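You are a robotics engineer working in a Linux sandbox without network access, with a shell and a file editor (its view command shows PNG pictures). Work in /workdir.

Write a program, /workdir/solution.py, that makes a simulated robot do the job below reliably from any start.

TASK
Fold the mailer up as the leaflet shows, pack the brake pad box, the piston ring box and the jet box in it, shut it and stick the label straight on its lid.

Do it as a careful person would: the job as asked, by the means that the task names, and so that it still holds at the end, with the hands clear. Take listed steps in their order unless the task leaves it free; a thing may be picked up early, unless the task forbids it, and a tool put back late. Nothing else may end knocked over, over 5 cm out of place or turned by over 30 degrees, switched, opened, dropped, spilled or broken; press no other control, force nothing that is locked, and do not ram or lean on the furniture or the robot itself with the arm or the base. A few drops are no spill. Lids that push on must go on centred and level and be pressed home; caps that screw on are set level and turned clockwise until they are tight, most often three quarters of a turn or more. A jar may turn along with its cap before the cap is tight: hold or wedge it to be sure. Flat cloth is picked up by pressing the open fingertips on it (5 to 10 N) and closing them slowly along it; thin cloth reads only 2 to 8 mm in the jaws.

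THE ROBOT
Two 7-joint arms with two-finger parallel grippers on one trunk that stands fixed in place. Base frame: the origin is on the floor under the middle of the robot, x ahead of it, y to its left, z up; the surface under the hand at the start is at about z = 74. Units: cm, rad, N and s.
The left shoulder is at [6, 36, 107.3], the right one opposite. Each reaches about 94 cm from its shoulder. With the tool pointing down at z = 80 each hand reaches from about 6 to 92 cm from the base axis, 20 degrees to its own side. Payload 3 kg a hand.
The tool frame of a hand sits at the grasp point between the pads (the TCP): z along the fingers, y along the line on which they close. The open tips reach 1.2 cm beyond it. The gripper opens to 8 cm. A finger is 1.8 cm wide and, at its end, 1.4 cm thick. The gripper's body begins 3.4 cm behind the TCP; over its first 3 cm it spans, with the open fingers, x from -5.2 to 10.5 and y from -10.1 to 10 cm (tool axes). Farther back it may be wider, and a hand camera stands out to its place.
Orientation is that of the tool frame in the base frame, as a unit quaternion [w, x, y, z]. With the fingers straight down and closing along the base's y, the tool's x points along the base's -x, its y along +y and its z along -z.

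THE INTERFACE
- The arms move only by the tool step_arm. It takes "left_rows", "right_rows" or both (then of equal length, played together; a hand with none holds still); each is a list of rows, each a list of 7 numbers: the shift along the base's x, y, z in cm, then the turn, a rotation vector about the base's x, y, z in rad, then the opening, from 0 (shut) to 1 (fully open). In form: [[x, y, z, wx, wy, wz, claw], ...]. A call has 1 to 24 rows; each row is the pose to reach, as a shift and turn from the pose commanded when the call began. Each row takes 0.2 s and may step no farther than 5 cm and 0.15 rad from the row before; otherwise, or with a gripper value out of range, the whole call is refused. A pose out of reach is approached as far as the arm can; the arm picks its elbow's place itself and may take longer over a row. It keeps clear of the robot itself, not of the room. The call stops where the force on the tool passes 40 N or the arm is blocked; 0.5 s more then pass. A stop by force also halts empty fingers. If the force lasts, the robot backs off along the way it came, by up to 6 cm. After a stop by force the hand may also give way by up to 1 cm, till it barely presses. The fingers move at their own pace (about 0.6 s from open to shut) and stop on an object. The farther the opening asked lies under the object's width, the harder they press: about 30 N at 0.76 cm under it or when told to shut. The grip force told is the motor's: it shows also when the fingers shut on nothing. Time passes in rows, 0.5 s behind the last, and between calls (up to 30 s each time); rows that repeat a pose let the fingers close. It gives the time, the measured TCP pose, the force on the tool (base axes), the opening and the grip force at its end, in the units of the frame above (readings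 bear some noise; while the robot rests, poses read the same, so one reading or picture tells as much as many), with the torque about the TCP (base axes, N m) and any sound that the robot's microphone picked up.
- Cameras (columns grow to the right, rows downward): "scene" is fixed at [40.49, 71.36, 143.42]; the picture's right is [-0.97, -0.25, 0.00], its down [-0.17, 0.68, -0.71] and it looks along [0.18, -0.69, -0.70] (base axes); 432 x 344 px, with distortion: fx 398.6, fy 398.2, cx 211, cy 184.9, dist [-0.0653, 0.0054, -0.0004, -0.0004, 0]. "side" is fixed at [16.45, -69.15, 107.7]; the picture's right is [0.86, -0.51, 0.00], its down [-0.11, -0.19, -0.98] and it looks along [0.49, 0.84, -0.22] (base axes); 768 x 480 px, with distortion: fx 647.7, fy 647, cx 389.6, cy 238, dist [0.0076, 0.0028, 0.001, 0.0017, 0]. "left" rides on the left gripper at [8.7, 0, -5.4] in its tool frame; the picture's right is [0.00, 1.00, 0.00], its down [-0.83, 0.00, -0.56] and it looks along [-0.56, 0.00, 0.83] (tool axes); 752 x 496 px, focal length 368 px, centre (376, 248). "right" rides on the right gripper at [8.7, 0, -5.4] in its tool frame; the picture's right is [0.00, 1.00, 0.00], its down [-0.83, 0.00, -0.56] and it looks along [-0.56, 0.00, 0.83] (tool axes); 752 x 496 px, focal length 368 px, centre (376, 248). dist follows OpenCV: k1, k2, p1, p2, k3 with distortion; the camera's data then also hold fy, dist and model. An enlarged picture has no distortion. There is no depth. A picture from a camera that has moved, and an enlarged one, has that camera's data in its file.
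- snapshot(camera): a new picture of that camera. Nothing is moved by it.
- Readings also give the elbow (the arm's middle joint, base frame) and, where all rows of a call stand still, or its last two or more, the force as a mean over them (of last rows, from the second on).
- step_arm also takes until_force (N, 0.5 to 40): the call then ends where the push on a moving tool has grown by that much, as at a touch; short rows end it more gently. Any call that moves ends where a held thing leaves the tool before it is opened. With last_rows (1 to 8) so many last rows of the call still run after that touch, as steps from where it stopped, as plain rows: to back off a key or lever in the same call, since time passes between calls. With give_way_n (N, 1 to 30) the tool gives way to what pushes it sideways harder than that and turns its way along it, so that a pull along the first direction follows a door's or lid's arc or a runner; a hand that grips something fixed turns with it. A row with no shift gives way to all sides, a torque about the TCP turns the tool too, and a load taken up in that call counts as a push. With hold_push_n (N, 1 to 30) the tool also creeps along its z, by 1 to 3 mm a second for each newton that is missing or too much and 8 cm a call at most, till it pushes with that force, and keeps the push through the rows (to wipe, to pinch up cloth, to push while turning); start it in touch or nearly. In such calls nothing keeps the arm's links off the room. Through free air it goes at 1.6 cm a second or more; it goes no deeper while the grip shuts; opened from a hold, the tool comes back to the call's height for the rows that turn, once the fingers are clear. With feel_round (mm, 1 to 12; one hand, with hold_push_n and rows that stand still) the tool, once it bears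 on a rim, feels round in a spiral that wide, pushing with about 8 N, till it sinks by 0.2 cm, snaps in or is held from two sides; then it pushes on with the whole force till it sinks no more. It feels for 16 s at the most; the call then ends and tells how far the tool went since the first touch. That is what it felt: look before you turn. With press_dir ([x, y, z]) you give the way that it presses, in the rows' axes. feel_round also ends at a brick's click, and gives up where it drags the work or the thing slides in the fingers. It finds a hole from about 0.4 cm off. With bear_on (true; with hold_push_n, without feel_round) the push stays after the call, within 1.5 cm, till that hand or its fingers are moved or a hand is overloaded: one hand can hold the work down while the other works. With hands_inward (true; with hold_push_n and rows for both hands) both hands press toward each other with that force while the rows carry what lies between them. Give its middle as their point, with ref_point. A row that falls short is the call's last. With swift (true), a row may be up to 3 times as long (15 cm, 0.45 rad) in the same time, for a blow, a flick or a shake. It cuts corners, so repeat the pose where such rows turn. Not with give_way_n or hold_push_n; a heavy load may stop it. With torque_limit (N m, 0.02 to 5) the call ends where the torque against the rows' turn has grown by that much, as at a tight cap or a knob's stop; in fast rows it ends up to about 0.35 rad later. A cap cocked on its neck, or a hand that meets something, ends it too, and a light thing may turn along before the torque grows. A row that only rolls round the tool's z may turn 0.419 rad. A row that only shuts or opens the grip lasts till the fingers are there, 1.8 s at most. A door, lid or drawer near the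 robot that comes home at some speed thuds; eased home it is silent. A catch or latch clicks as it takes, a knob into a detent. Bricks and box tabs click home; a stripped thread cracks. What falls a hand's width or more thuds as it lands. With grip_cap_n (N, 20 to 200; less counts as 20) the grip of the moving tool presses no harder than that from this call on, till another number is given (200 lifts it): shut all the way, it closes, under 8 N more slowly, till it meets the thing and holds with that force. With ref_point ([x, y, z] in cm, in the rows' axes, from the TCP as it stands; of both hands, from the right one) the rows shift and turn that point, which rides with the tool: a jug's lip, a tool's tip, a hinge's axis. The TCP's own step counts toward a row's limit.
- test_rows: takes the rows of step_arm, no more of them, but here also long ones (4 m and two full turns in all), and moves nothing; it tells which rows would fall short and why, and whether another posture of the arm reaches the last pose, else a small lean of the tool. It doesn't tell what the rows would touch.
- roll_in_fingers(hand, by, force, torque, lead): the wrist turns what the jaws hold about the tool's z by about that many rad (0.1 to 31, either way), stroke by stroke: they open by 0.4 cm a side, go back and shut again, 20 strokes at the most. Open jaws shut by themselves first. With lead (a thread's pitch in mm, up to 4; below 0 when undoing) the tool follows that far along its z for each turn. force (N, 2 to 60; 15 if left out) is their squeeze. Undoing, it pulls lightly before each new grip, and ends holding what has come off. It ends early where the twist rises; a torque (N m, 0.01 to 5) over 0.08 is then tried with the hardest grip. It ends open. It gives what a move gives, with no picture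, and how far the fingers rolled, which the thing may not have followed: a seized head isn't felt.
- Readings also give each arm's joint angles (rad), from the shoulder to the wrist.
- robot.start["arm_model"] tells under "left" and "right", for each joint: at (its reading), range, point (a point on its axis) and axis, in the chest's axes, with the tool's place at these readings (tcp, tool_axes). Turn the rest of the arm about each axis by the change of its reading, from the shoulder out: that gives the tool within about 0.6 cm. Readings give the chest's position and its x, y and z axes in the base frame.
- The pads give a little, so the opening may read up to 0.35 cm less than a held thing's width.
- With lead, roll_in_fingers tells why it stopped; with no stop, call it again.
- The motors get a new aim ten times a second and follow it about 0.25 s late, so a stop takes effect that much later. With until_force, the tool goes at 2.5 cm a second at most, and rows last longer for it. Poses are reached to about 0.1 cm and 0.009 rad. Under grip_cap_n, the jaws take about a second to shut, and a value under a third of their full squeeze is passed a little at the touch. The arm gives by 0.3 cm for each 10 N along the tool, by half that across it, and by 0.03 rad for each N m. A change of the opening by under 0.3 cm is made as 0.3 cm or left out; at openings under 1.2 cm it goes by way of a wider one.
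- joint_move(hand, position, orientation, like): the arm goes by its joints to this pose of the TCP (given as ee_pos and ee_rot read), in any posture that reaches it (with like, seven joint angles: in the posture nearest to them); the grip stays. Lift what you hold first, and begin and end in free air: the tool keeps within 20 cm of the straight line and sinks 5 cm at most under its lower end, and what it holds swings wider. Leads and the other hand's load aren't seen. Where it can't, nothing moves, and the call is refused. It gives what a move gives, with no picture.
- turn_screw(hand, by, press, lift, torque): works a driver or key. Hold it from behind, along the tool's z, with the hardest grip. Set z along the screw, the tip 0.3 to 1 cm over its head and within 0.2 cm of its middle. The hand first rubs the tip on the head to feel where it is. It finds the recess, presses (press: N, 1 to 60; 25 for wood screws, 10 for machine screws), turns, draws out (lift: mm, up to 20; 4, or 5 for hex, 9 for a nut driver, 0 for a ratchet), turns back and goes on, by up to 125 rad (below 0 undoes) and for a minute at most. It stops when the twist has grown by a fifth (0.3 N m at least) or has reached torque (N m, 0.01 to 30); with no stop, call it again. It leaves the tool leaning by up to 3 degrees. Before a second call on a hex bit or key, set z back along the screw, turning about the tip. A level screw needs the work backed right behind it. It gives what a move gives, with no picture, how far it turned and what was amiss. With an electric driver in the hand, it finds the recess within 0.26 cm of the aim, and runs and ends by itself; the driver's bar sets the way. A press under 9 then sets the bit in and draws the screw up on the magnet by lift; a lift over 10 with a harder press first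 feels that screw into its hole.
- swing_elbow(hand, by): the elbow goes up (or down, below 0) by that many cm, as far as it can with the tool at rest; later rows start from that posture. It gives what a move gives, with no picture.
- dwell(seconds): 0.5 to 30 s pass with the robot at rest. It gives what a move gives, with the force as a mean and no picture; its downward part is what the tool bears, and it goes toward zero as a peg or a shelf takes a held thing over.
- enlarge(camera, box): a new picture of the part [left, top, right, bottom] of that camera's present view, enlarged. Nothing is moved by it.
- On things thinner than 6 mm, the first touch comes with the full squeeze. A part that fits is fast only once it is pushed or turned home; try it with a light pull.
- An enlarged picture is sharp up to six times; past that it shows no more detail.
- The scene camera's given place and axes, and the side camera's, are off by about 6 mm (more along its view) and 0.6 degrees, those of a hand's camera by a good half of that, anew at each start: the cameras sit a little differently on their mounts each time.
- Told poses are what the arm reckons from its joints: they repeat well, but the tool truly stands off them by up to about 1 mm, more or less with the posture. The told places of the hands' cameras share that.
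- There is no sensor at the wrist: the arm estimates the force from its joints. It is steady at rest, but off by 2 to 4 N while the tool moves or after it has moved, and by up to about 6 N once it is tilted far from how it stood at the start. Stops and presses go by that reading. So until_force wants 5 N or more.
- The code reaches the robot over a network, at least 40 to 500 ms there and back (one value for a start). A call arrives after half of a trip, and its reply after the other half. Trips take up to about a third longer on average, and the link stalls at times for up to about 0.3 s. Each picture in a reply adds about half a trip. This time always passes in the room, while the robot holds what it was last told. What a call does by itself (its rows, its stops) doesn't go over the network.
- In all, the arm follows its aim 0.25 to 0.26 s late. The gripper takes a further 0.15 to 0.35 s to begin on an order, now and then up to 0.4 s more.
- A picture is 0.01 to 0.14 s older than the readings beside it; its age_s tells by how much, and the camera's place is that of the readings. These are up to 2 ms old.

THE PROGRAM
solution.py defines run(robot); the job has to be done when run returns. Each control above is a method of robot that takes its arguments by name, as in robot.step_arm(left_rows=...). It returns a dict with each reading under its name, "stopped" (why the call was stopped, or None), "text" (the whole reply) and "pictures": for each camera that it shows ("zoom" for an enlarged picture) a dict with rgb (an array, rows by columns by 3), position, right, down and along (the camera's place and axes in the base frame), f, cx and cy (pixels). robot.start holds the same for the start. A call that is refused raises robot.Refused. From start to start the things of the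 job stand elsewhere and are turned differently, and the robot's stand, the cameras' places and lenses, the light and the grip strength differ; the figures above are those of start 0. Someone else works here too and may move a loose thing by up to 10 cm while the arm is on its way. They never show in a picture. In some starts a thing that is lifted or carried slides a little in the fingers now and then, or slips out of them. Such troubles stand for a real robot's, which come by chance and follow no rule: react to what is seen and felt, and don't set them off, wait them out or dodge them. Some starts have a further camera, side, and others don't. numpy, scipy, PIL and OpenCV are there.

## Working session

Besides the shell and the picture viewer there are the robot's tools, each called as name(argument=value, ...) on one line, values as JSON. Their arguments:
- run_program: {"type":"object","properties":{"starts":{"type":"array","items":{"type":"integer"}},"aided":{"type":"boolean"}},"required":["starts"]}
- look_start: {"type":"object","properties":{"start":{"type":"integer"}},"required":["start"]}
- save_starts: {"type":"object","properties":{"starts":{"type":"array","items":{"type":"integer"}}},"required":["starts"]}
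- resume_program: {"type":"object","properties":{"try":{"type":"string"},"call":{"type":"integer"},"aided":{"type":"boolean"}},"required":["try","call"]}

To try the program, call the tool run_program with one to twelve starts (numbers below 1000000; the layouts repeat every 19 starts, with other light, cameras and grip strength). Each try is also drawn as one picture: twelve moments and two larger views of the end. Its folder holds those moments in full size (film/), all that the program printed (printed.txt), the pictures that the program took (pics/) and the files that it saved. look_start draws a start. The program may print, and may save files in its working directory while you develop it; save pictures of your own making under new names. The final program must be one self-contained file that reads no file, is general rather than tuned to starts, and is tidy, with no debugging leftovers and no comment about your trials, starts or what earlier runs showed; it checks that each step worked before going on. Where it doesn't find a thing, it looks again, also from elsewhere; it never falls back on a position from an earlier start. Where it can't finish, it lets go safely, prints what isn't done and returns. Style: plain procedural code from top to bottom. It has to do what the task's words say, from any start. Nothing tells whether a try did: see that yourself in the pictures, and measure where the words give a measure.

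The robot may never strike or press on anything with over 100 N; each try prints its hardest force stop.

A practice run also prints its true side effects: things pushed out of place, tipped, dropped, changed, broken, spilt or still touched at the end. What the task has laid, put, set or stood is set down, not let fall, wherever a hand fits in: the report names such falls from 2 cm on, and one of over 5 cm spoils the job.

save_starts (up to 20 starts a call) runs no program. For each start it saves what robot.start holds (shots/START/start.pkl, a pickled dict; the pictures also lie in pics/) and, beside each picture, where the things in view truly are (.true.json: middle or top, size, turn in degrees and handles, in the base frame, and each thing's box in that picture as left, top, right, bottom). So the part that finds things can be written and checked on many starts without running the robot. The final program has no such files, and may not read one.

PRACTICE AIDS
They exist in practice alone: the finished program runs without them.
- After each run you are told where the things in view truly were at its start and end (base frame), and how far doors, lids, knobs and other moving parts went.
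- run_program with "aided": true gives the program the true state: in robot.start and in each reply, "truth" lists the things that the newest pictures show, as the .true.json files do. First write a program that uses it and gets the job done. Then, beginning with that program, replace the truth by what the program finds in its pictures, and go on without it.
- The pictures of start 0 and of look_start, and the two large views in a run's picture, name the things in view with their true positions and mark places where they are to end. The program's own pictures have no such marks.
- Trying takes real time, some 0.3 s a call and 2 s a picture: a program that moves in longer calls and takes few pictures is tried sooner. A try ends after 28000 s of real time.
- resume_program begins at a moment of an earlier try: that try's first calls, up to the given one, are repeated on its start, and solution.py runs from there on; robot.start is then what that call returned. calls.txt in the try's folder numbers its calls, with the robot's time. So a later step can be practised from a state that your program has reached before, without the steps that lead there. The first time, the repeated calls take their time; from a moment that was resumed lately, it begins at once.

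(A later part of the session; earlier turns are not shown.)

```bash
cd /workdir; cat > summ.py <<'E'
import json,pickle,os
for s in range(19):
    st=pickle.load(open(f'shots/{s}/start.pkl','rb'))
    T={}
    for c in st['pictures']:
        for t in json.load(open(f'shots/{s}/pics/000_{c}.true.json'))['things']:
            T[t['name']]=t
    print('---',s,list(st['pictures']),st['left_ee_pos'],st['right_ee_pos'],st['chest position'], st['pictures']['scene']['position'])
    for n in ['mailer','mailer inside','brake pad box','piston ring box','jet box','label','label feeder']:
        t=T.get(n)
        if t: print('   ',n,t.get('centre',t.get('top')),t['size'],t['yaw'])
        else: print('   ',n,None)
    print('   ',[n for n in T if n not in ['mailer','mailer inside','brake pad box','piston ring box','jet box','label','label feeder']])
E
python3 summ.py
```

```text
--- 0 ['scene', 'right', 'left', 'side'] [51.35, 35.05, 107.73] [63.62, -15.28, 107.36] [0.01, 0.0, 107.31] [ 40.49  71.36 143.42]
    mailer [49.4, 1.0, 74.1] [19.6, 12.3, 0.3] -87.0
    mailer inside [49.8, 1.0, 74.3] [15.2, 9.6] -87.0
    brake pad box [58.8, 34.4, 74.9] [5.0, 7.8, 1.8] -2.0
    piston ring box [67.0, 32.9, 74.8] [5.2, 5.2, 1.6] -112.0
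    jet box [69.6, 21.7, 74.8] [4.2, 6.6, 1.7] -85.0
    label [71.1, -24.0, 81.5] [6.0, 8.5, 0.0] -107.0
    label feeder [75.0, -25.2, 77.7] [12.0, 11.8, 7.5] -107.0
    ['mailer right back ear', 'mailer right lid wing', 'mailer right wall top', 'mailer right outer wall', 'mailer right inner wall', 'mailer left inner wall', 'mailer back wall', 'mailer left wall top', 'mailer lid']
--- 1 ['scene', 'right', 'left', 'side'] [60.43, 20.53, 107.71] [55.75, -31.52, 98.09] [0.02, -0.01, 107.31] [  -6.44 -114.34  201.11]
    mailer [47.1, -10.3, 74.1] [19.6, 12.3, 0.3] -109.0
    mailer inside [47.5, -10.5, 74.3] [15.2, 9.6] -109.0
    brake pad box [66.4, 17.9, 74.9] [5.0, 7.8, 1.8] 38.0
    piston ring box [81.3, 20.3, 74.8] [5.2, 5.2, 1.6] -135.0
    jet box [65.6, 5.8, 74.8] [4.2, 6.6, 1.7] -105.0
    label [64.3, -38.9, 81.5] [6.0, 8.5, 0.0] -89.0
    label feeder [68.3, -38.9, 77.7] [12.0, 11.8, 7.5] -89.0
    ['mailer right lid wing', 'mailer right back ear', 'mailer right wall top', 'mailer right outer wall', 'mailer right inner wall', 'mailer lid', 'mailer back wall', 'mailer tuck flap', 'washed float bowl']
--- 2 ['scene', 'right', 'left', 'side'] [54.11, 33.63, 104.76] [53.77, -11.85, 105.84] [-0.01, 0.0, 107.32] [ 41.18 -55.08 154.83]
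    mailer [42.6, 0.1, 74.1] [19.6, 12.3, 0.3] -99.0
    mailer inside [43.0, 0.0, 74.3] [15.2, 9.6] -99.0
    brake pad box [62.2, 26.0, 74.9] [5.0, 7.8, 1.8] -91.0
    piston ring box [72.3, 24.8, 74.8] [5.2, 5.2, 1.6] -158.0
    jet box [70.1, 15.6, 74.8] [4.2, 6.6, 1.7] -112.0
    label [63.6, -29.5, 81.5] [6.0, 8.5, 0.0] -84.0
    label feeder [67.6, -29.1, 77.7] [12.0, 11.8, 7.5] -84.0
    ['mailer right back ear', 'mailer right lid wing', 'mailer back wall', 'mailer lid', 'mailer left inner wall', 'mailer right outer wall', 'mailer right wall top', 'mailer left wall top', 'mailer right inner wall']
--- 3 ['scene', 'right', 'left', 'side'] [50.66, 21.74, 105.82] [50.56, -23.65, 108.38] [0.01, 0.01, 107.3] [  13.64 -104.79  154.84]
    mailer [48.6, -11.9, 74.1] [19.6, 12.3, 0.3] -72.0
    mailer inside [49.0, -11.7, 74.3] [15.2, 9.6] -72.0
    brake pad box [54.6, 18.9, 74.9] [5.0, 7.8, 1.8] -107.0
    piston ring box [74.1, 15.2, 74.8] [5.2, 5.2, 1.6] 80.0
    jet box [64.2, 17.4, 74.8] [4.2, 6.6, 1.7] 9.0
    label [60.6, -40.9, 81.5] [6.0, 8.5, 0.0] -61.0
    label feeder [64.2, -38.9, 77.7] [12.0, 11.8, 7.5] -61.0
    ['mailer right outer wall', 'mailer right wall top', 'mailer right front ear', 'mailer right inner wall', 'mailer left inner wall', 'mailer right back ear', 'mailer left wall top', 'mailer front wall', 'mailer left back ear']
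--- 4 ['scene', 'right', 'left', 'side'] [56.59, 39.76, 100.25] [59.88, -18.78, 103.09] [0.02, -0.01, 107.31] [ 31.56 -49.22 148.64]
    mailer [45.8, 4.1, 74.1] [19.6, 12.3, 0.3] -92.0
    mailer inside [46.2, 4.1, 74.3] [15.2, 9.6] -92.0
    brake pad box [60.4, 34.5, 74.9] [5.0, 7.8, 1.8] -105.0
    piston ring box [71.7, 23.6, 74.8] [5.2, 5.2, 1.6] 62.0
    jet box [59.4, 24.1, 74.8] [4.2, 6.6, 1.7] -101.0
    label [63.5, -21.7, 81.5] [6.0, 8.5, 0.0] -92.0
    label feeder [67.6, -21.9, 77.7] [12.0, 11.8, 7.5] -92.0
    ['mailer right back ear', 'mailer right lid wing', 'mailer left inner wall', 'mailer right inner wall', 'mailer right wall top', 'mailer left wall top', 'mailer right outer wall', 'mailer left back ear', 'green bowl gasket']
--- 5 ['scene', 'right', 'left', 'side'] [49.43, 14.55, 98.87] [62.57, -26.56, 98.1] [0.0, 0.0, 107.3] [ 80.8   48.03 148.94]
    mailer [46.9, -9.7, 74.1] [19.6, 12.3, 0.3] -107.0
    mailer inside [47.3, -9.8, 74.3] [15.2, 9.6] -107.0
    brake pad box [67.8, 14.3, 74.9] [5.0, 7.8, 1.8] 109.0
    piston ring box [78.2, 11.8, 74.8] [5.2, 5.2, 1.6] 150.0
    jet box [51.7, 18.9, 74.8] [4.2, 6.6, 1.7] -130.0
    label [72.9, -38.5, 81.5] [6.0, 8.5, 0.0] -90.0
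    label feeder [77.0, -38.5, 77.7] [12.0, 11.8, 7.5] -90.0
    ['mailer right lid wing', 'mailer left inner wall', 'mailer left wall top', 'mailer right back ear', 'mailer lid', 'mailer left outer wall', 'mailer left front ear', 'mailer tuck flap', 'mailer back wall']
--- 6 ['scene', 'right', 'left', 'side'] [49.55, 34.67, 99.78] [56.35, -16.15, 104.62] [-0.01, -0.0, 107.28] [ 37.57 -59.26 147.8 ]
    mailer [48.4, 0.9, 74.1] [19.6, 12.3, 0.3] -102.0
    mailer inside [48.8, 0.9, 74.3] [15.2, 9.6] -102.0
    brake pad box [62.2, 22.8, 74.9] [5.0, 7.8, 1.8] 179.0
    piston ring box [72.0, 20.1, 74.8] [5.2, 5.2, 1.6] 33.0
    jet box [76.2, 30.4, 74.8] [4.2, 6.6, 1.7] -9.0
    label [59.6, -23.3, 81.5] [6.0, 8.5, 0.0] -120.0
    label feeder [63.1, -25.3, 77.7] [12.0, 11.8, 7.5] -120.0
    ['mailer left inner wall', 'mailer right back ear', 'mailer left wall top', 'mailer right lid wing', 'mailer right outer wall', 'mailer right wall top', 'mailer left outer wall', 'mailer right inner wall', 'mailer left front ear']
--- 7 ['scene', 'right', 'left', 'side'] [44.55, 29.75, 108.37] [58.87, -18.51, 101.02] [0.01, -0.0, 107.29] [ 31.08 -67.25 134.11]
    mailer [51.0, 3.2, 74.1] [19.6, 12.3, 0.3] -100.0
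    mailer inside [51.4, 3.2, 74.3] [15.2, 9.6] -100.0
    brake pad box [71.4, 26.2, 74.9] [5.0, 7.8, 1.8] 83.0
    piston ring box [83.5, 27.6, 74.8] [5.2, 5.2, 1.6] -4.0
    jet box [71.8, 19.0, 74.8] [4.2, 6.6, 1.7] -95.0
    label [73.2, -24.6, 81.5] [6.0, 8.5, 0.0] -99.0
    label feeder [77.2, -25.2, 77.7] [12.0, 11.8, 7.5] -99.0
    ['mailer right back ear', 'mailer right inner wall', 'mailer right wall top', 'mailer right lid wing', 'mailer right outer wall', 'mailer back wall', 'mailer lid', 'mailer right front ear', 'mailer left inner wall']
--- 8 ['scene', 'right', 'left', 'side'] [52.81, 26.46, 106.93] [50.38, -17.89, 107.65] [0.0, -0.0, 107.29] [ 44.77 -77.96 140.63]
    mailer [45.6, -2.4, 74.1] [19.6, 12.3, 0.3] -100.0
    mailer inside [45.9, -2.5, 74.3] [15.2, 9.6] -100.0
    brake pad box [70.9, 18.4, 74.9] [5.0, 7.8, 1.8] -85.0
    piston ring box [78.8, 4.8, 74.8] [5.2, 5.2, 1.6] 106.0
    jet box [85.3, 19.2, 74.8] [4.2, 6.6, 1.7] -116.0
    label [68.5, -32.7, 81.5] [6.0, 8.5, 0.0] -121.0
    label feeder None
    ['mailer right back ear', 'mailer left inner wall', 'mailer right outer wall', 'mailer right wall top', 'mailer right inner wall', 'mailer left wall top', 'mailer right lid wing', 'mailer back wall', 'mailer left outer wall', 'mailer right front ear']
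--- 9 ['scene', 'right', 'left', 'side'] [47.12, 50.03, 104.47] [63.11, -11.05, 108.06] [0.01, -0.0, 107.3] [ 34.33 -54.08 142.5 ]
    mailer [36.4, 14.7, 74.1] [19.6, 12.3, 0.3] -100.0
    mailer inside [36.8, 14.7, 74.3] [15.2, 9.6] -100.0
    brake pad box [54.9, 31.3, 74.9] [5.0, 7.8, 1.8] -80.0
    piston ring box [70.5, 35.0, 74.8] [5.2, 5.2, 1.6] 149.0
    jet box [69.9, 25.4, 74.8] [4.2, 6.6, 1.7] 162.0
    label [53.0, -18.5, 81.5] [6.0, 8.5, 0.0] -111.0
    label feeder [56.7, -20.0, 77.7] [12.0, 11.8, 7.5] -111.0
    ['mailer left inner wall', 'mailer leaflet', 'mailer left wall top', 'mailer right lid wing', 'mailer left outer wall', 'mailer left back ear', 'mailer tuck flap', 'mailer right back ear', 'mailer left front ear']
--- 10 ['scene', 'right', 'left', 'side'] [62.77, 23.42, 102.2] [58.36, -18.95, 105.9] [0.02, 0.01, 107.3] [ 35.96  71.33 182.9 ]
    mailer [43.2, -5.6, 74.1] [19.6, 12.3, 0.3] -82.0
    mailer inside [43.6, -5.5, 74.3] [15.2, 9.6] -82.0
    brake pad box [59.4, 22.4, 74.9] [5.0, 7.8, 1.8] 0.0
    piston ring box [75.8, 19.4, 74.8] [5.2, 5.2, 1.6] -114.0
    jet box [67.3, 15.3, 74.8] [4.2, 6.6, 1.7] -96.0
    label [58.5, -30.2, 81.5] [6.0, 8.5, 0.0] -100.0
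    label feeder [62.5, -30.9, 77.7] [12.0, 11.8, 7.5] -100.0
    ['mailer left lid wing', 'mailer right back ear', 'mailer right lid wing', 'mailer left back ear', 'mailer right wall top', 'mailer right outer wall', 'mailer right inner wall', 'mailer back wall', 'mailer lid']
--- 11 ['scene', 'right', 'left', 'side'] [45.04, 41.95, 102.74] [48.24, -5.26, 101.4] [0.01, 0.0, 107.32] [ 65.6   62.9  154.26]
    mailer [41.0, 7.0, 74.1] [19.6, 12.3, 0.3] -99.0
    mailer inside [41.4, 7.0, 74.3] [15.2, 9.6] -99.0
    brake pad box [53.4, 37.1, 74.9] [5.0, 7.8, 1.8] 31.0
    piston ring box [64.3, 39.6, 74.8] [5.2, 5.2, 1.6] 86.0
    jet box [67.1, 29.5, 74.8] [4.2, 6.6, 1.7] 60.0
    label [53.5, -20.7, 81.5] [6.0, 8.5, 0.0] -75.0
    label feeder [57.5, -19.7, 77.7] [12.0, 11.8, 7.5] -75.0
    ['mailer right back ear', 'mailer right outer wall', 'mailer right lid wing', 'mailer back wall', 'mailer right wall top', 'mailer right inner wall', 'mailer lid', 'mailer left inner wall', 'mailer right front ear']
--- 12 ['scene', 'right', 'left', 'side'] [62.3, 25.72, 101.7] [51.28, -15.07, 106.48] [-0.01, 0.0, 107.3] [ 39.89 -56.1  150.63]
    mailer [48.9, -6.3, 74.1] [19.6, 12.3, 0.3] -84.0
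    mailer inside [49.3, -6.2, 74.3] [15.2, 9.6] -84.0
    brake pad box [52.3, 29.1, 74.9] [5.0, 7.8, 1.8] 95.0
    piston ring box [69.8, 26.4, 74.8] [5.2, 5.2, 1.6] 37.0
    jet box [60.2, 16.7, 74.8] [4.2, 6.6, 1.7] -85.0
    label [60.5, -26.0, 81.5] [6.0, 8.5, 0.0] -115.0
    label feeder [64.2, -27.7, 77.7] [12.0, 11.8, 7.5] -115.0
    ['mailer right outer wall', 'mailer right wall top', 'mailer right back ear', 'mailer left inner wall', 'mailer left lid wing', 'mailer left back ear', 'mailer right front ear', 'mailer right inner wall', 'mailer back wall']
--- 13 ['scene', 'right', 'left', 'side'] [60.25, 21.53, 98.24] [55.54, -18.7, 98.13] [0.0, 0.0, 107.31] [ 77.55 101.63 206.4 ]
    mailer [44.4, -2.0, 74.1] [19.6, 12.3, 0.3] -108.0
    mailer inside [44.8, -2.1, 74.3] [15.2, 9.6] -108.0
    brake pad box [61.9, 22.3, 74.9] [5.0, 7.8, 1.8] -104.0
    piston ring box [74.5, 12.7, 74.8] [5.2, 5.2, 1.6] 131.0
    jet box [65.7, 13.8, 74.8] [4.2, 6.6, 1.7] -81.0
    label [58.7, -30.8, 81.5] [6.0, 8.5, 0.0] -75.0
    label feeder [62.6, -29.7, 77.7] [12.0, 11.8, 7.5] -75.0
    ['mailer right lid wing', 'mailer right back ear', 'mailer left inner wall', 'mailer left wall top', 'mailer lid', 'mailer back wall', 'mailer left back ear', 'mailer right outer wall', 'mailer left outer wall']
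--- 14 ['scene', 'right', 'left', 'side'] [54.76, 24.51, 98.05] [65.0, -23.68, 104.43] [0.02, -0.0, 107.3] [ 28.89  86.35 166.95]
    mailer [50.0, -6.6, 74.1] [19.6, 12.3, 0.3] -83.0
    mailer inside [50.4, -6.5, 74.3] [15.2, 9.6] -83.0
    brake pad box [64.8, 22.0, 74.9] [5.0, 7.8, 1.8] -59.0
    piston ring box [79.0, 12.2, 74.8] [5.2, 5.2, 1.6] 110.0
    jet box [77.7, 23.9, 74.8] [4.2, 6.6, 1.7] -19.0
    label [74.1, -32.9, 81.5] [6.0, 8.5, 0.0] -108.0
    label feeder [78.0, -34.2, 77.7] [12.0, 11.8, 7.5] -108.0
    ['mailer left inner wall', 'mailer left wall top', 'mailer left back ear', 'mailer left outer wall', 'mailer right back ear', 'mailer right lid wing', 'mailer left lid wing', 'mailer right wall top', 'mailer right inner wall']
--- 15 ['scene', 'right', 'left', 'side'] [55.31, 39.75, 100.94] [52.47, -16.14, 100.56] [-0.01, 0.01, 107.28] [  3.05  64.12 133.84]
    mailer [43.2, 6.8, 74.1] [19.6, 12.3, 0.3] -109.0
    mailer inside [43.6, 6.7, 74.3] [15.2, 9.6] -109.0
    brake pad box [60.4, 23.3, 74.9] [5.0, 7.8, 1.8] -96.0
    piston ring box [70.8, 23.2, 74.8] [5.2, 5.2, 1.6] -87.0
    jet box [82.4, 29.2, 74.8] [4.2, 6.6, 1.7] 73.0
    label [60.0, -25.7, 81.5] [6.0, 8.5, 0.0] -76.0
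    label feeder [63.9, -24.7, 77.7] [12.0, 11.8, 7.5] -76.0
    ['mailer right lid wing', 'mailer right back ear', 'mailer left inner wall', 'mailer right wall top', 'mailer right inner wall', 'mailer right outer wall', 'mailer left wall top', 'mailer lid', 'mailer back wall']
--- 16 ['scene', 'right', 'left', 'side'] [55.72, 25.69, 105.75] [47.04, -28.16, 99.66] [-0.02, -0.0, 107.31] [ 75.47  31.58 158.52]
    mailer [40.5, -6.9, 74.1] [19.6, 12.3, 0.3] -99.0
    mailer inside [40.9, -7.0, 74.3] [15.2, 9.6] -99.0
    brake pad box [57.3, 16.9, 74.9] [5.0, 7.8, 1.8] 71.0
    piston ring box [68.6, 14.4, 74.8] [5.2, 5.2, 1.6] 147.0
    jet box [60.0, 8.4, 74.8] [4.2, 6.6, 1.7] -85.0
    label [56.4, -37.9, 81.5] [6.0, 8.5, 0.0] -70.0
    label feeder [60.2, -36.5, 77.7] [12.0, 11.8, 7.5] -70.0
    ['mailer right back ear', 'mailer right inner wall', 'mailer right wall top', 'mailer right outer wall', 'mailer right lid wing', 'mailer back wall', 'mailer right front ear', 'mailer lid', 'mailer left inner wall']
--- 17 ['scene', 'right', 'left', 'side'] [51.07, 23.29, 99.47] [64.32, -22.58, 106.1] [-0.01, 0.02, 107.3] [  7.06 -85.06 160.97]
    mailer [41.1, -2.2, 74.1] [19.6, 12.3, 0.3] -86.0
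    mailer inside [41.5, -2.2, 74.3] [15.2, 9.6] -86.0
    brake pad box [52.9, 29.2, 74.9] [5.0, 7.8, 1.8] -86.0
    piston ring box [67.9, 18.8, 74.8] [5.2, 5.2, 1.6] -25.0
    jet box [53.3, 22.0, 74.8] [4.2, 6.6, 1.7] -87.0
    label [58.8, -26.2, 81.5] [6.0, 8.5, 0.0] -108.0
    label feeder [62.6, -27.4, 77.7] [12.0, 11.8, 7.5] -108.0
    ['mailer left inner wall', 'mailer left back ear', 'mailer left wall top', 'mailer left lid wing', 'mailer left outer wall', 'mailer right lid wing', 'mailer left front ear', 'mailer right back ear', 'mailer back wall']
--- 18 ['scene', 'right', 'left', 'side'] [58.06, 34.06, 102.13] [54.54, -23.51, 102.65] [-0.0, -0.02, 107.31] [ 23.61 -56.14 150.18]
    mailer [36.3, -1.9, 74.1] [19.6, 12.3, 0.3] -100.0
    mailer inside [36.7, -1.9, 74.3] [15.2, 9.6] -100.0
    brake pad box [52.8, 22.4, 74.9] [5.0, 7.8, 1.8] -3.0
    piston ring box [65.9, 21.7, 74.8] [5.2, 5.2, 1.6] -139.0
    jet box [59.7, 13.0, 74.8] [4.2, 6.6, 1.7] -101.0
    label [51.9, -28.8, 81.5] [6.0, 8.5, 0.0] -112.0
    label feeder [55.6, -30.3, 77.7] [12.0, 11.8, 7.5] -112.0
    ['mailer right lid wing', 'mailer right back ear', 'mailer lid', 'mailer tuck flap', 'mailer right wall top', 'mailer back wall', 'mailer right inner wall', 'mailer right outer wall', 'mailer left inner wall']
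```

```bash
cd /workdir; mkdir -p v; cat > mont.py <<'E'
import sys,pickle,numpy as np,cv2
def mont(ims,cols,w):
    out=[]
    for im in ims:
        h=int(w*0.66)
        s=min(w/im.shape[1],h/im.shape[0])
        r=cv2.resize(im,None,fx=s,fy=s,interpolation=cv2.INTER_AREA)
        c=np.zeros((h,w,3),np.uint8); c[:r.shape[0],:r.shape[1]]=r[:h,:w]; out.append(c)
    while len(out)%cols: out.append(np.zeros_like(out[0]))
    return np.vstack([np.hstack(out[i:i+cols]) for i in range(0,len(out),cols)])
if __name__=='__main__':
    for cam in ['scene','side','left','right']:
        ims=[pickle.load(open(f'shots/{s}/start.pkl','rb'))['pictures'][cam]['rgb'][:,:,::-1] for s in range(19)]
        cv2.imwrite(f'v/all_{cam}.png',mont(ims,4,480))
E
python3 mont.py
```

```text
(no output)
```

View /workdir/v/all_scene.png

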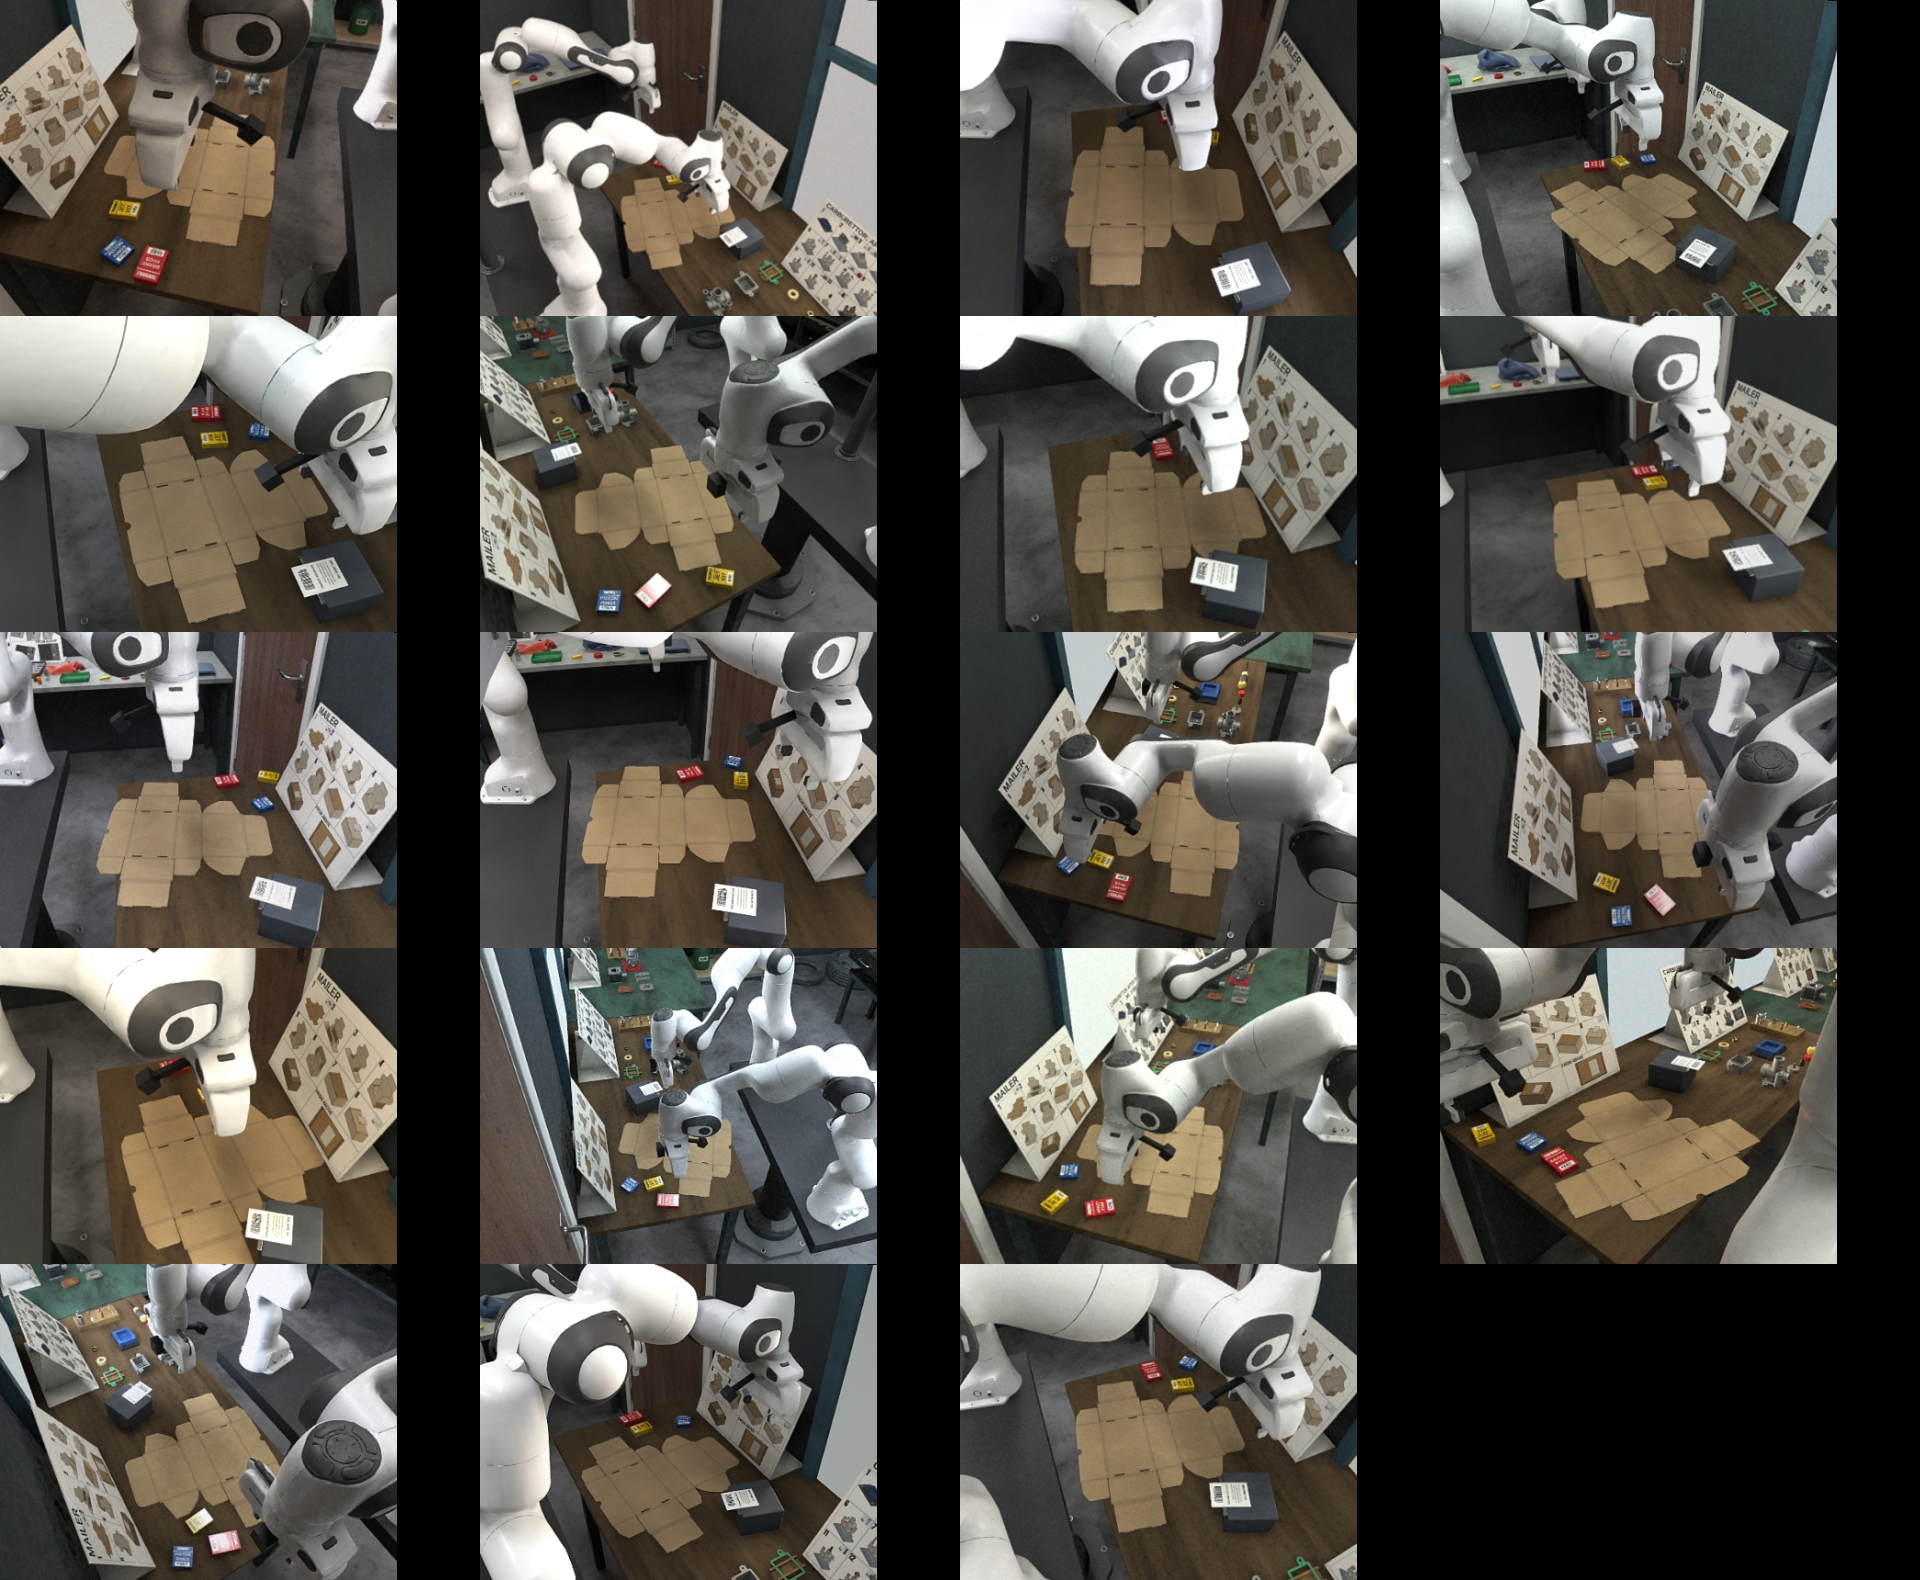

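View /workdir/v/all_right.png

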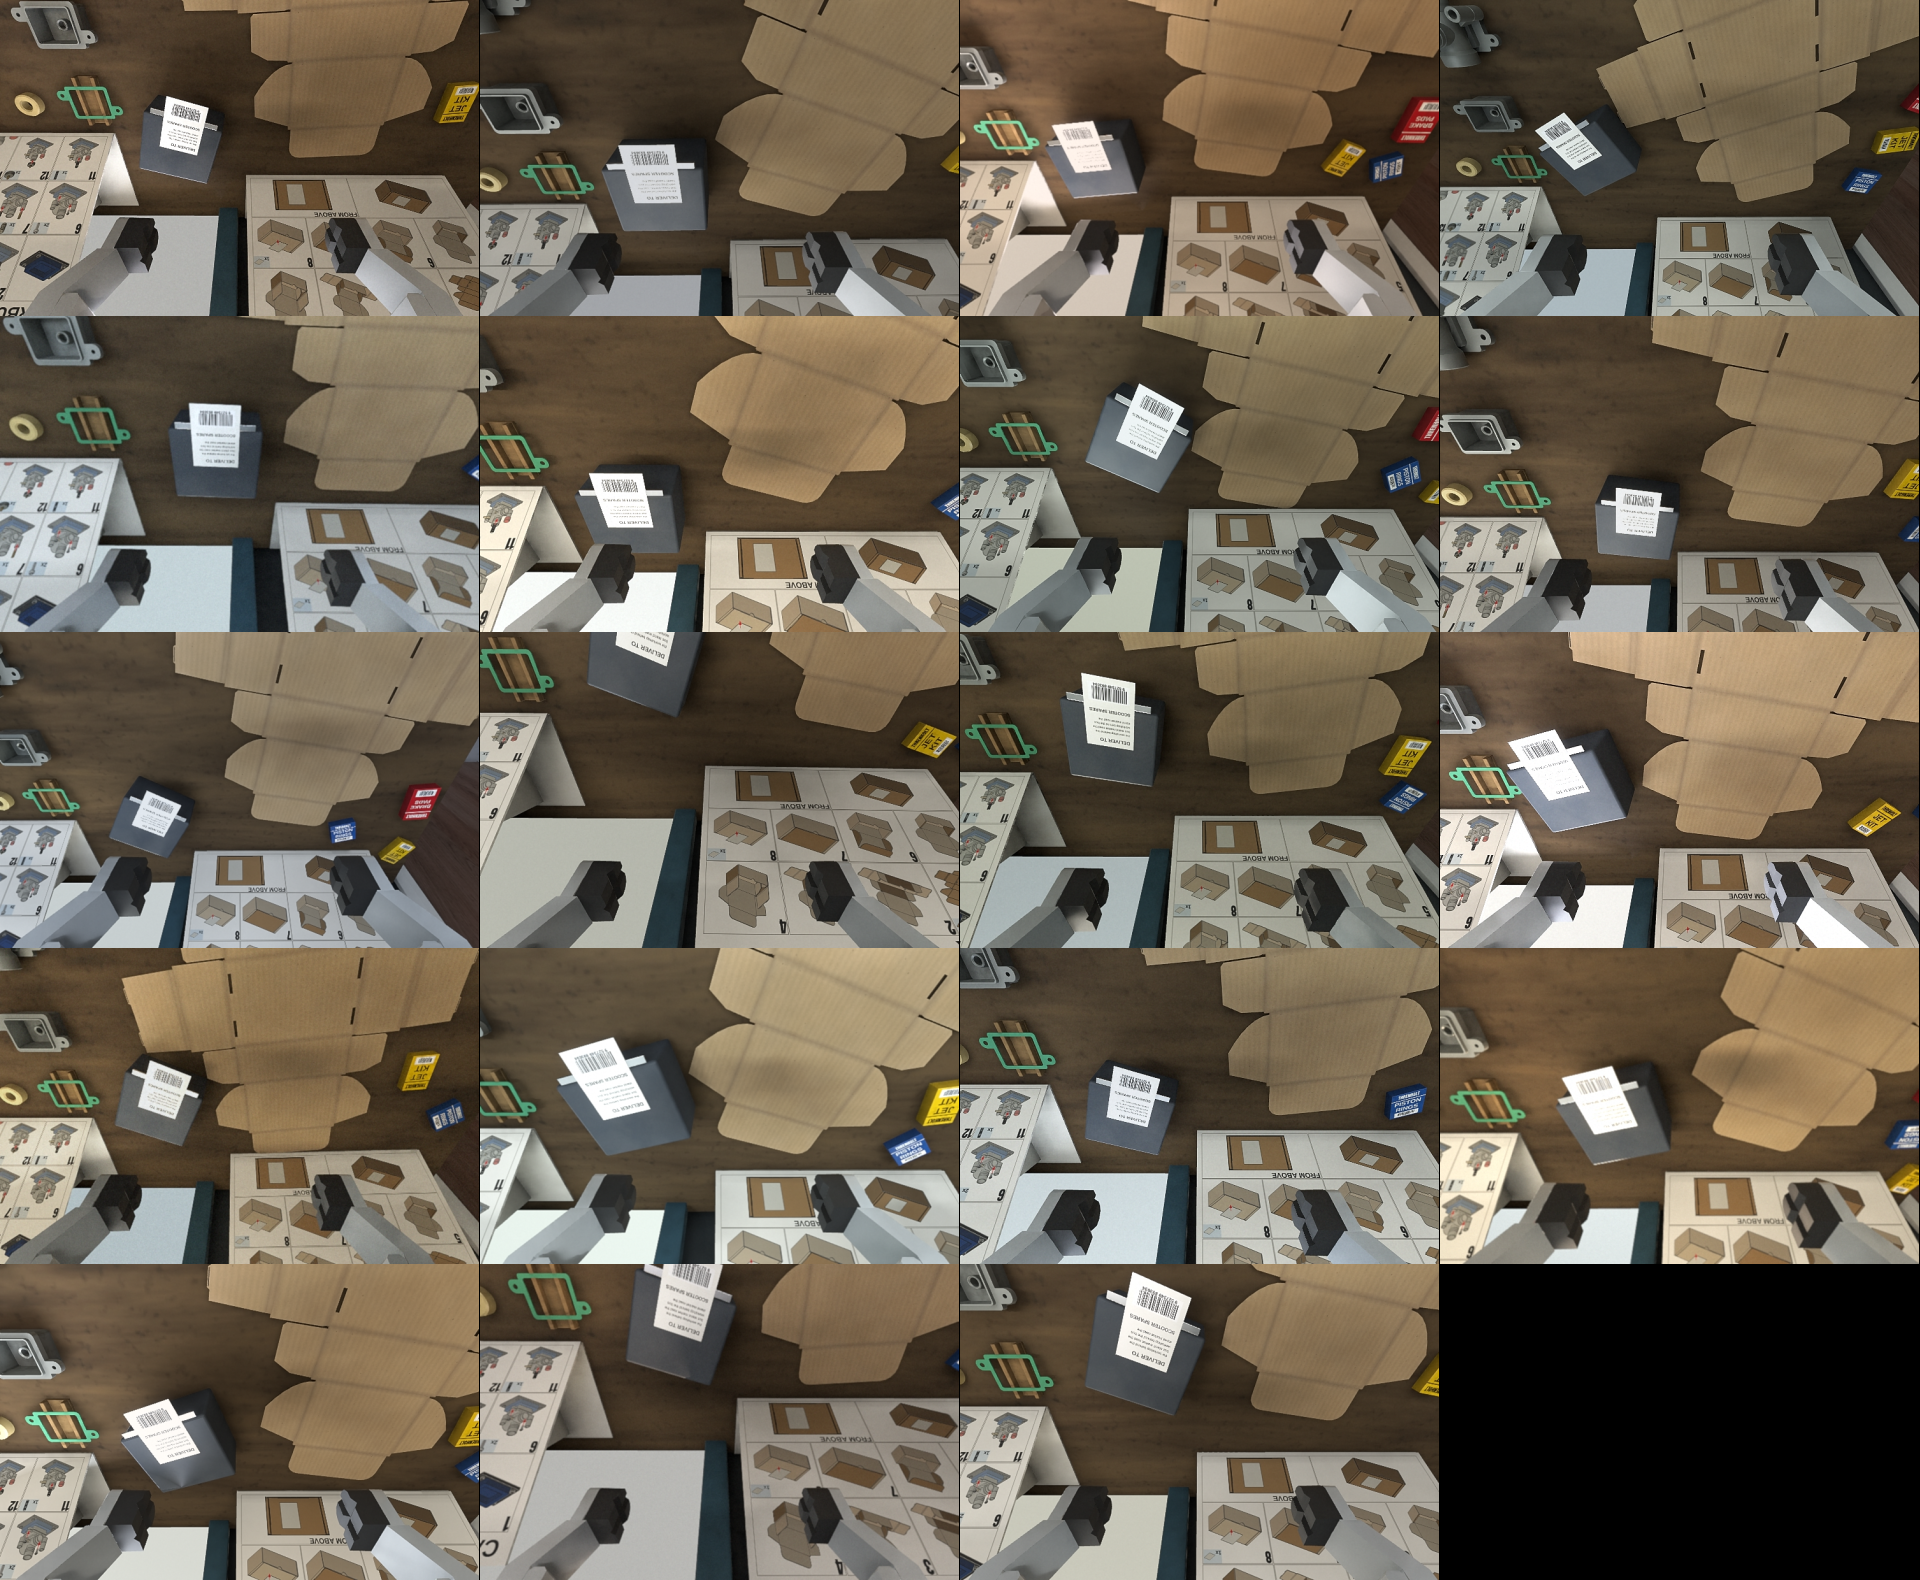

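```bash
cd /workdir; cat > solution.py <<'E'
import numpy as np, json, cv2
from scipy.spatial.transform import Rotation as R
def rot(q): return R.from_quat([q[1],q[2],q[3],q[0]])
def goto(robot,st,hand,p,r,claw=1):
    p0=np.array(st[hand+'_ee_pos']); r0=rot(st[hand+'_ee_rot'])
    d=np.array(p)-p0; w=(r*r0.inv()).as_rotvec()
    n=int(max(np.linalg.norm(d)/4,np.linalg.norm(w)/0.13))+1
    rows=[list(d*(i+1)/n)+list(w*(i+1)/n)+[claw] for i in range(n)]
    return robot.step_arm(**{hand+'_rows':rows})
def run(robot):
    st=robot.start
    print(json.dumps(st.get('truth')))
    print([k for k in dir(robot) if not k.startswith('_')])
    robot.enlarge(camera='side',box=[440,110,700,330])
    robot.enlarge(camera='side',box=[470,125,570,215])
    robot.enlarge(camera='side',box=[560,125,680,225])
    robot.enlarge(camera='side',box=[450,175,560,275])
    robot.enlarge(camera='side',box=[540,185,670,325])
    robot.enlarge(camera='side',box=[540,290,740,440])
    robot.enlarge(camera='side',box=[200,290,420,420])
    robot.enlarge(camera='side',box=[330,360,520,480])
    robot.enlarge(camera='side',box=[410,0,630,130])
    down=R.from_quat([0,1,0,0])
    st=goto(robot,st,'left',[51,50,115],down)
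    print(st['text']); print(st.keys())
    st=goto(robot,st,'right',[50,-3,112],R.from_euler('y',0.59)*down)
    print(st['text'])
    st=robot.snapshot(camera='right')
    print(st['text']);print(st.keys())
    robot.enlarge(camera='right',box=[100,0,380,250])
    robot.enlarge(camera='right',box=[380,0,660,250])
    robot.enlarge(camera='right',box=[100,200,380,450])
    robot.enlarge(camera='right',box=[380,200,660,450])
    st=goto(robot,st,'right',[62,-3,108],R.from_euler('y',-0.6)*down)
    st=robot.snapshot(camera='right')
E
```

```text
(no output)
```

run_program(starts=[0], aided=true)

```text
start 0: the program crashed; ended at 6 s after 16 calls; force stops 0; side effects: none; picture: runs/002_start0/film.png
truly, at the start (base frame, cm): mailer middle [49.4, 1.0, 74.1], turned -87.0 degrees; brake pad box middle [58.8, 34.4, 74.9], turned -2.0 degrees; mailer inside top [49.8, 1.0, 74.3], turned -87.0 degrees; piston ring box middle [67.0, 32.9, 74.8], turned -112.0 degrees; jet box middle [69.6, 21.7, 74.8], turned -85.0 degrees; label middle [71.1, -24.0, 81.5], turned -107.0 degrees; label feeder middle [75.0, -25.2, 77.7], turned -107.0 degrees; mailer right back ear middle [59.6, -10.7, 74.1], turned to 0.0 degrees (shut 90.0, open 0.0); mailer right lid wing middle [69.3, -9.3, 74.1], turned to 0.0 degrees (shut 90.0, open 0.0); mailer right wall top middle [50.3, -16.3, 74.1], turned to 0.0 degrees (shut 90.0, open 0.0); mailer right outer wall middle [50.1, -12.4, 74.1], turned to 0.0 degrees (shut 90.0, open 0.0); mailer right inner wall middle [50.6, -20.1, 74.1], turned to 0.0 degrees (shut 90.0, open 0.0); mailer left inner wall middle [48.2, 22.0, 74.1], turned to 0.0 degrees (shut 90.0, open 0.0); mailer back wall middle [59.1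, 1.5, 74.1], turned to -0.0 degrees (shut 90.0, open 0.0); mailer left wall top middle [48.4, 18.2, 74.1], turned to 0.0 degrees (shut 90.0, open 0.0); mailer lid middle [68.6, 2.0, 74.1], turned to -0.0 degrees (shut 90.0, open 0.0)
truly, at the end (base frame, cm): mailer middle [49.4, 1.0, 74.1], turned -87.0 degrees; brake pad box middle [58.8, 34.4, 74.9], turned -2.0 degrees; mailer inside top [49.8, 1.0, 74.3], turned -87.0 degrees; piston ring box middle [67.0, 32.9, 74.8], turned -112.0 degrees; jet box middle [69.6, 21.7, 74.8], turned -85.0 degrees; label middle [71.1, -24.0, 81.5], turned -107.0 degrees; mailer right outer wall middle [50.1, -12.4, 74.1], turned to 0.0 degrees (shut 90.0, open 0.0); mailer back wall middle [59.1, 1.5, 74.1], turned to -0.0 degrees (shut 90.0, open 0.0); mailer front wall middle [39.7, 0.4, 74.1], turned to 0.0 degrees (shut 90.0, open 0.0); mailer right back ear middle [59.6, -10.7, 74.1], turned to 0.0 degrees (shut 90.0, open 0.0); mailer right front ear middle [40.5, -11.8, 74.1], turned to -0.0 degrees (shut 90.0, open 0.0); mailer right wall top middle [50.3, -16.3, 74.1], turned to 0.0 degrees (shut 90.0, open 0.0); mailer right inner wall middle [50.6, -20.1, 74.1], turned to 0.0 degrees (shut 90.0, open 0.0); mailer left outer wall middle [48.6, 14.3, 74.1], turned to 0.0 degrees (shut 90.0, open 0.0); mailer left back ear middle [58.3, 13.7, 74.1], turned to 0.0 degrees (shut 90.0, open 0.0); mailer left front ear middle [39.1, 12.7, 74.1], turned to -0.0 degrees (shut 90.0, open 0.0)
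truly, parts that move: mailer right back ear turns from 90 (shut) to 0 (open) degrees: 0 at the start, 0 to 0 on the way, 0 at the end; mailer right lid wing turns from 90 (shut) to 0 (open) degrees: 0 at the start, 0 to 0 on the way, 0 at the end; mailer right wall top turns from 90 (shut) to 0 (open) degrees: 0 at the start, 0 to 0 on the way, 0 at the end; mailer right outer wall turns from 90 (shut) to 0 (open) degrees: 0 at the start, 0 to 0 on the way, 0 at the end; mailer right inner wall turns from 90 (shut) to 0 (open) degrees: 0 at the start, 0 to 0 on the way, 0 at the end; mailer left inner wall turns from 90 (shut) to 0 (open) degrees: 0 at the start, 0 to 0 on the way, 0 at the end; mailer back wall turns from 90 (shut) to 0 (open) degrees: -0 at the start, -0 to -0 on the way, -0 at the end; mailer left wall top turns from 90 (shut) to 0 (open) degrees: 0 at the start, 0 to 0 on the way, 0 at the end
1, -1.6]
left_wrist_torque: [0.2, -0.09, -0.01]
left_opening: 7.99
left_finger_force: 0.1
left_joint angles: [-0.103, -0.283, -0.176, 2.168, -0.052, 1.251, -0.255]
left_elbow: [4.89, 37.3, 139.9]
right_ee_pos: [63.62, -15.3, 107.35]
right_ee_rot: [-0.002, -0.002, 1.0, 0.0]
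right_contact_force: [0.8, -1.0, 0.9]
right_wrist_torque: [0.14, 0.03, -0.03]
right_opening: 7.99
right_finger_force: 0.2
right_joint angles: [0.278, 0.194, 0.073, 1.81, -0.016, 1.14, 0.353]
right_elbow: [19.51, -31.49, 136.68]
left joints allow a turn about the tool's z of: [3.491, -2.443]
chest position: [0.01, 0.0, 107.31]
chest axes: [[1.0, 0.0, 0.0], [0.0, 1.0, 0.0], [0.0, 0.0, 1.0]]
dict_keys(['stopped', 'text', 'clock', 'left_ee_pos', 'left_ee_rot', 'left_contact_force', 'left_wrist_torque', 'left_opening', 'left_finger_force', 'left_joint angles', 'left_elbow', 'right_ee_pos', 'right_ee_rot', 'right_contact_force', 'right_wrist_torque', 'right_opening', 'right_finger_force', 'right_joint angles', 'right_elbow', "left joints allow a turn about the tool's z of", 'chest position', 'chest axes', 'truth', 'pictures'])
clock: 5.2
left_ee_pos: [50.99, 49.95, 114.99]
left_ee_rot: [0.0, -0.001, 1.0, 0.0]
left_contact_force: [1.4, 2.3, -2.3]
left_wrist_torque: [-0.07, 0.01, -0.02]
left_opening: 7.99
left_finger_force: 0.1
left_joint angles: [-0.103, -0.283, -0.176, 2.169, -0.052, 1.251, -0.255]
left_elbow: [4.89, 37.3, 139.9]
right_ee_pos: [49.94, -2.99, 112.03]
right_ee_rot: [-0.289, -0.001, 0.957, -0.002]
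right_contact_force: [1.6, -0.5, 0.1]
right_wrist_torque: [0.0, -0.09, 0.0]
right_opening: 7.99
right_finger_force: 0.2
right_joint angles: [0.368, 0.318, 0.192, 1.506, 0.246, 1.824, 0.565]
right_elbow: [21.81, -28.2, 134.8]
right joints allow a turn about the tool's z of: [1.571, -4.363]
chest position: [-0.0, 0.01, 107.31]
chest axes: [[1.0, 0.0001, 0.0001], [-0.0001, 1.0, -0.0001], [-0.0001, 0.0001, 1.0]]
taken
dict_keys(['stopped', 'text', 'taken', 'truth', 'pictures'])
Traceback (most recent call last):
  File "solution.py", line 34, in run
    st=goto(robot,st,'right',[62,-3,108],R.from_euler('y',-0.6)*down)
  File "solution.py", line 5, in goto
    p0=np.array(st[hand+'_ee_pos']); r0=rot(st[hand+'_ee_rot'])
                ~~^^^^^^^^^^^^^^^^
KeyError: 'right_ee_pos'
```

```bash
cd /workdir; ls -R runs/002_start0; cat runs/002_start0/calls.txt; head -c 3500 runs/002_start0/printed.txt | tail -c 1200
```

```text
runs/002_start0:
calls.txt
film
film.png
pics
printed.txt
solution.py

runs/002_start0/film:
00_0s.png
01_0s.png
02_0s.png
03_5s.png
04_5s.png
05_5s.png
06_5s.png
07_5s.png
08_5s.png
09_6s.png
10_6s.png
11_6s.png

runs/002_start0/pics:
000_left.json
000_left.png
000_right.json
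000_right.png
000_scene.json
000_scene.png
000_side.json
000_side.png
001_zoom.json
001_zoom.png
002_zoom.json
002_zoom.png
003_zoom.json
003_zoom.png
004_zoom.json
004_zoom.png
005_zoom.json
005_zoom.png
006_zoom.json
006_zoom.png
007_zoom.json
007_zoom.png
008_zoom.json
008_zoom.png
009_zoom.json
009_zoom.png
013_right.json
013_right.png
014_zoom.json
014_zoom.png
015_zoom.json
015_zoom.png
016_zoom.json
016_zoom.png
017_zoom.json
017_zoom.png
1 0.1 s enlarge
2 0.2 s enlarge
3 0.3 s enlarge
4 0.5 s enlarge
5 0.6 s enlarge
6 0.7 s enlarge
7 0.8 s enlarge
8 0.9 s enlarge
9 1.0 s enlarge
10 3.4 s step_arm
11 5.2 s step_arm
12 5.2 s snapshot
13 5.3 s enlarge
14 5.5 s enlarge
15 5.6 s enlarge
16 5.7 s enlarge
, "centre": [48.4, 18.2, 74.1], "moves": "turns", "axis": [1.0, 0.06, 0.0], "pivot": [48.4, 17.9, 74.1], "now": 0.0, "shut_open": [90.0, 0.0]}, {"name": "mailer lid", "centre": [68.6, 2.0, 74.1], "moves": "turns", "axis": [0.06, -1.0, 0.0], "pivot": [62.6, 1.7, 74.1], "now": -0.0, "shut_open": [90.0, 0.0]}]
['Refused', 'start']
clock: 3.4
left_ee_pos: [51.02, 49.91, 114.99]
left_ee_rot: [0.0, -0.001, 1.0, 0.0]
left_contact_force: [1.1, -0.1, -1.6]
left_wrist_torque: [0.2, -0.09, -0.01]
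left_opening: 7.99
left_finger_force: 0.1
left_joint angles: [-0.103, -0.283, -0.176, 2.168, -0.052, 1.251, -0.255]
left_elbow: [4.89, 37.3, 139.9]
right_ee_pos: [63.62, -15.3, 107.35]
right_ee_rot: [-0.002, -0.002, 1.0, 0.0]
right_contact_force: [0.8, -1.0, 0.9]
right_wrist_torque: [0.14, 0.03, -0.03]
right_opening: 7.99
right_finger_force: 0.2
right_joint angles: [0.278, 0.194, 0.073, 1.81, -0.016, 1.14, 0.353]
right_elbow: [19.51, -31.49, 136.68]
left joints allow a turn about the tool's z of: [3.491, -2.443]
chest position: [0.01, 0.0, 107.31]
chest axes: [[1.0, 0.0, 0.0], [0.0, 1.0, 0.0], [0.0, 0.0, 1.0]]
dict_keys(['stopped', 'text', 'clock', 'left_ee_pos', 'left_ee_rot', 'left_contact_force', 
```

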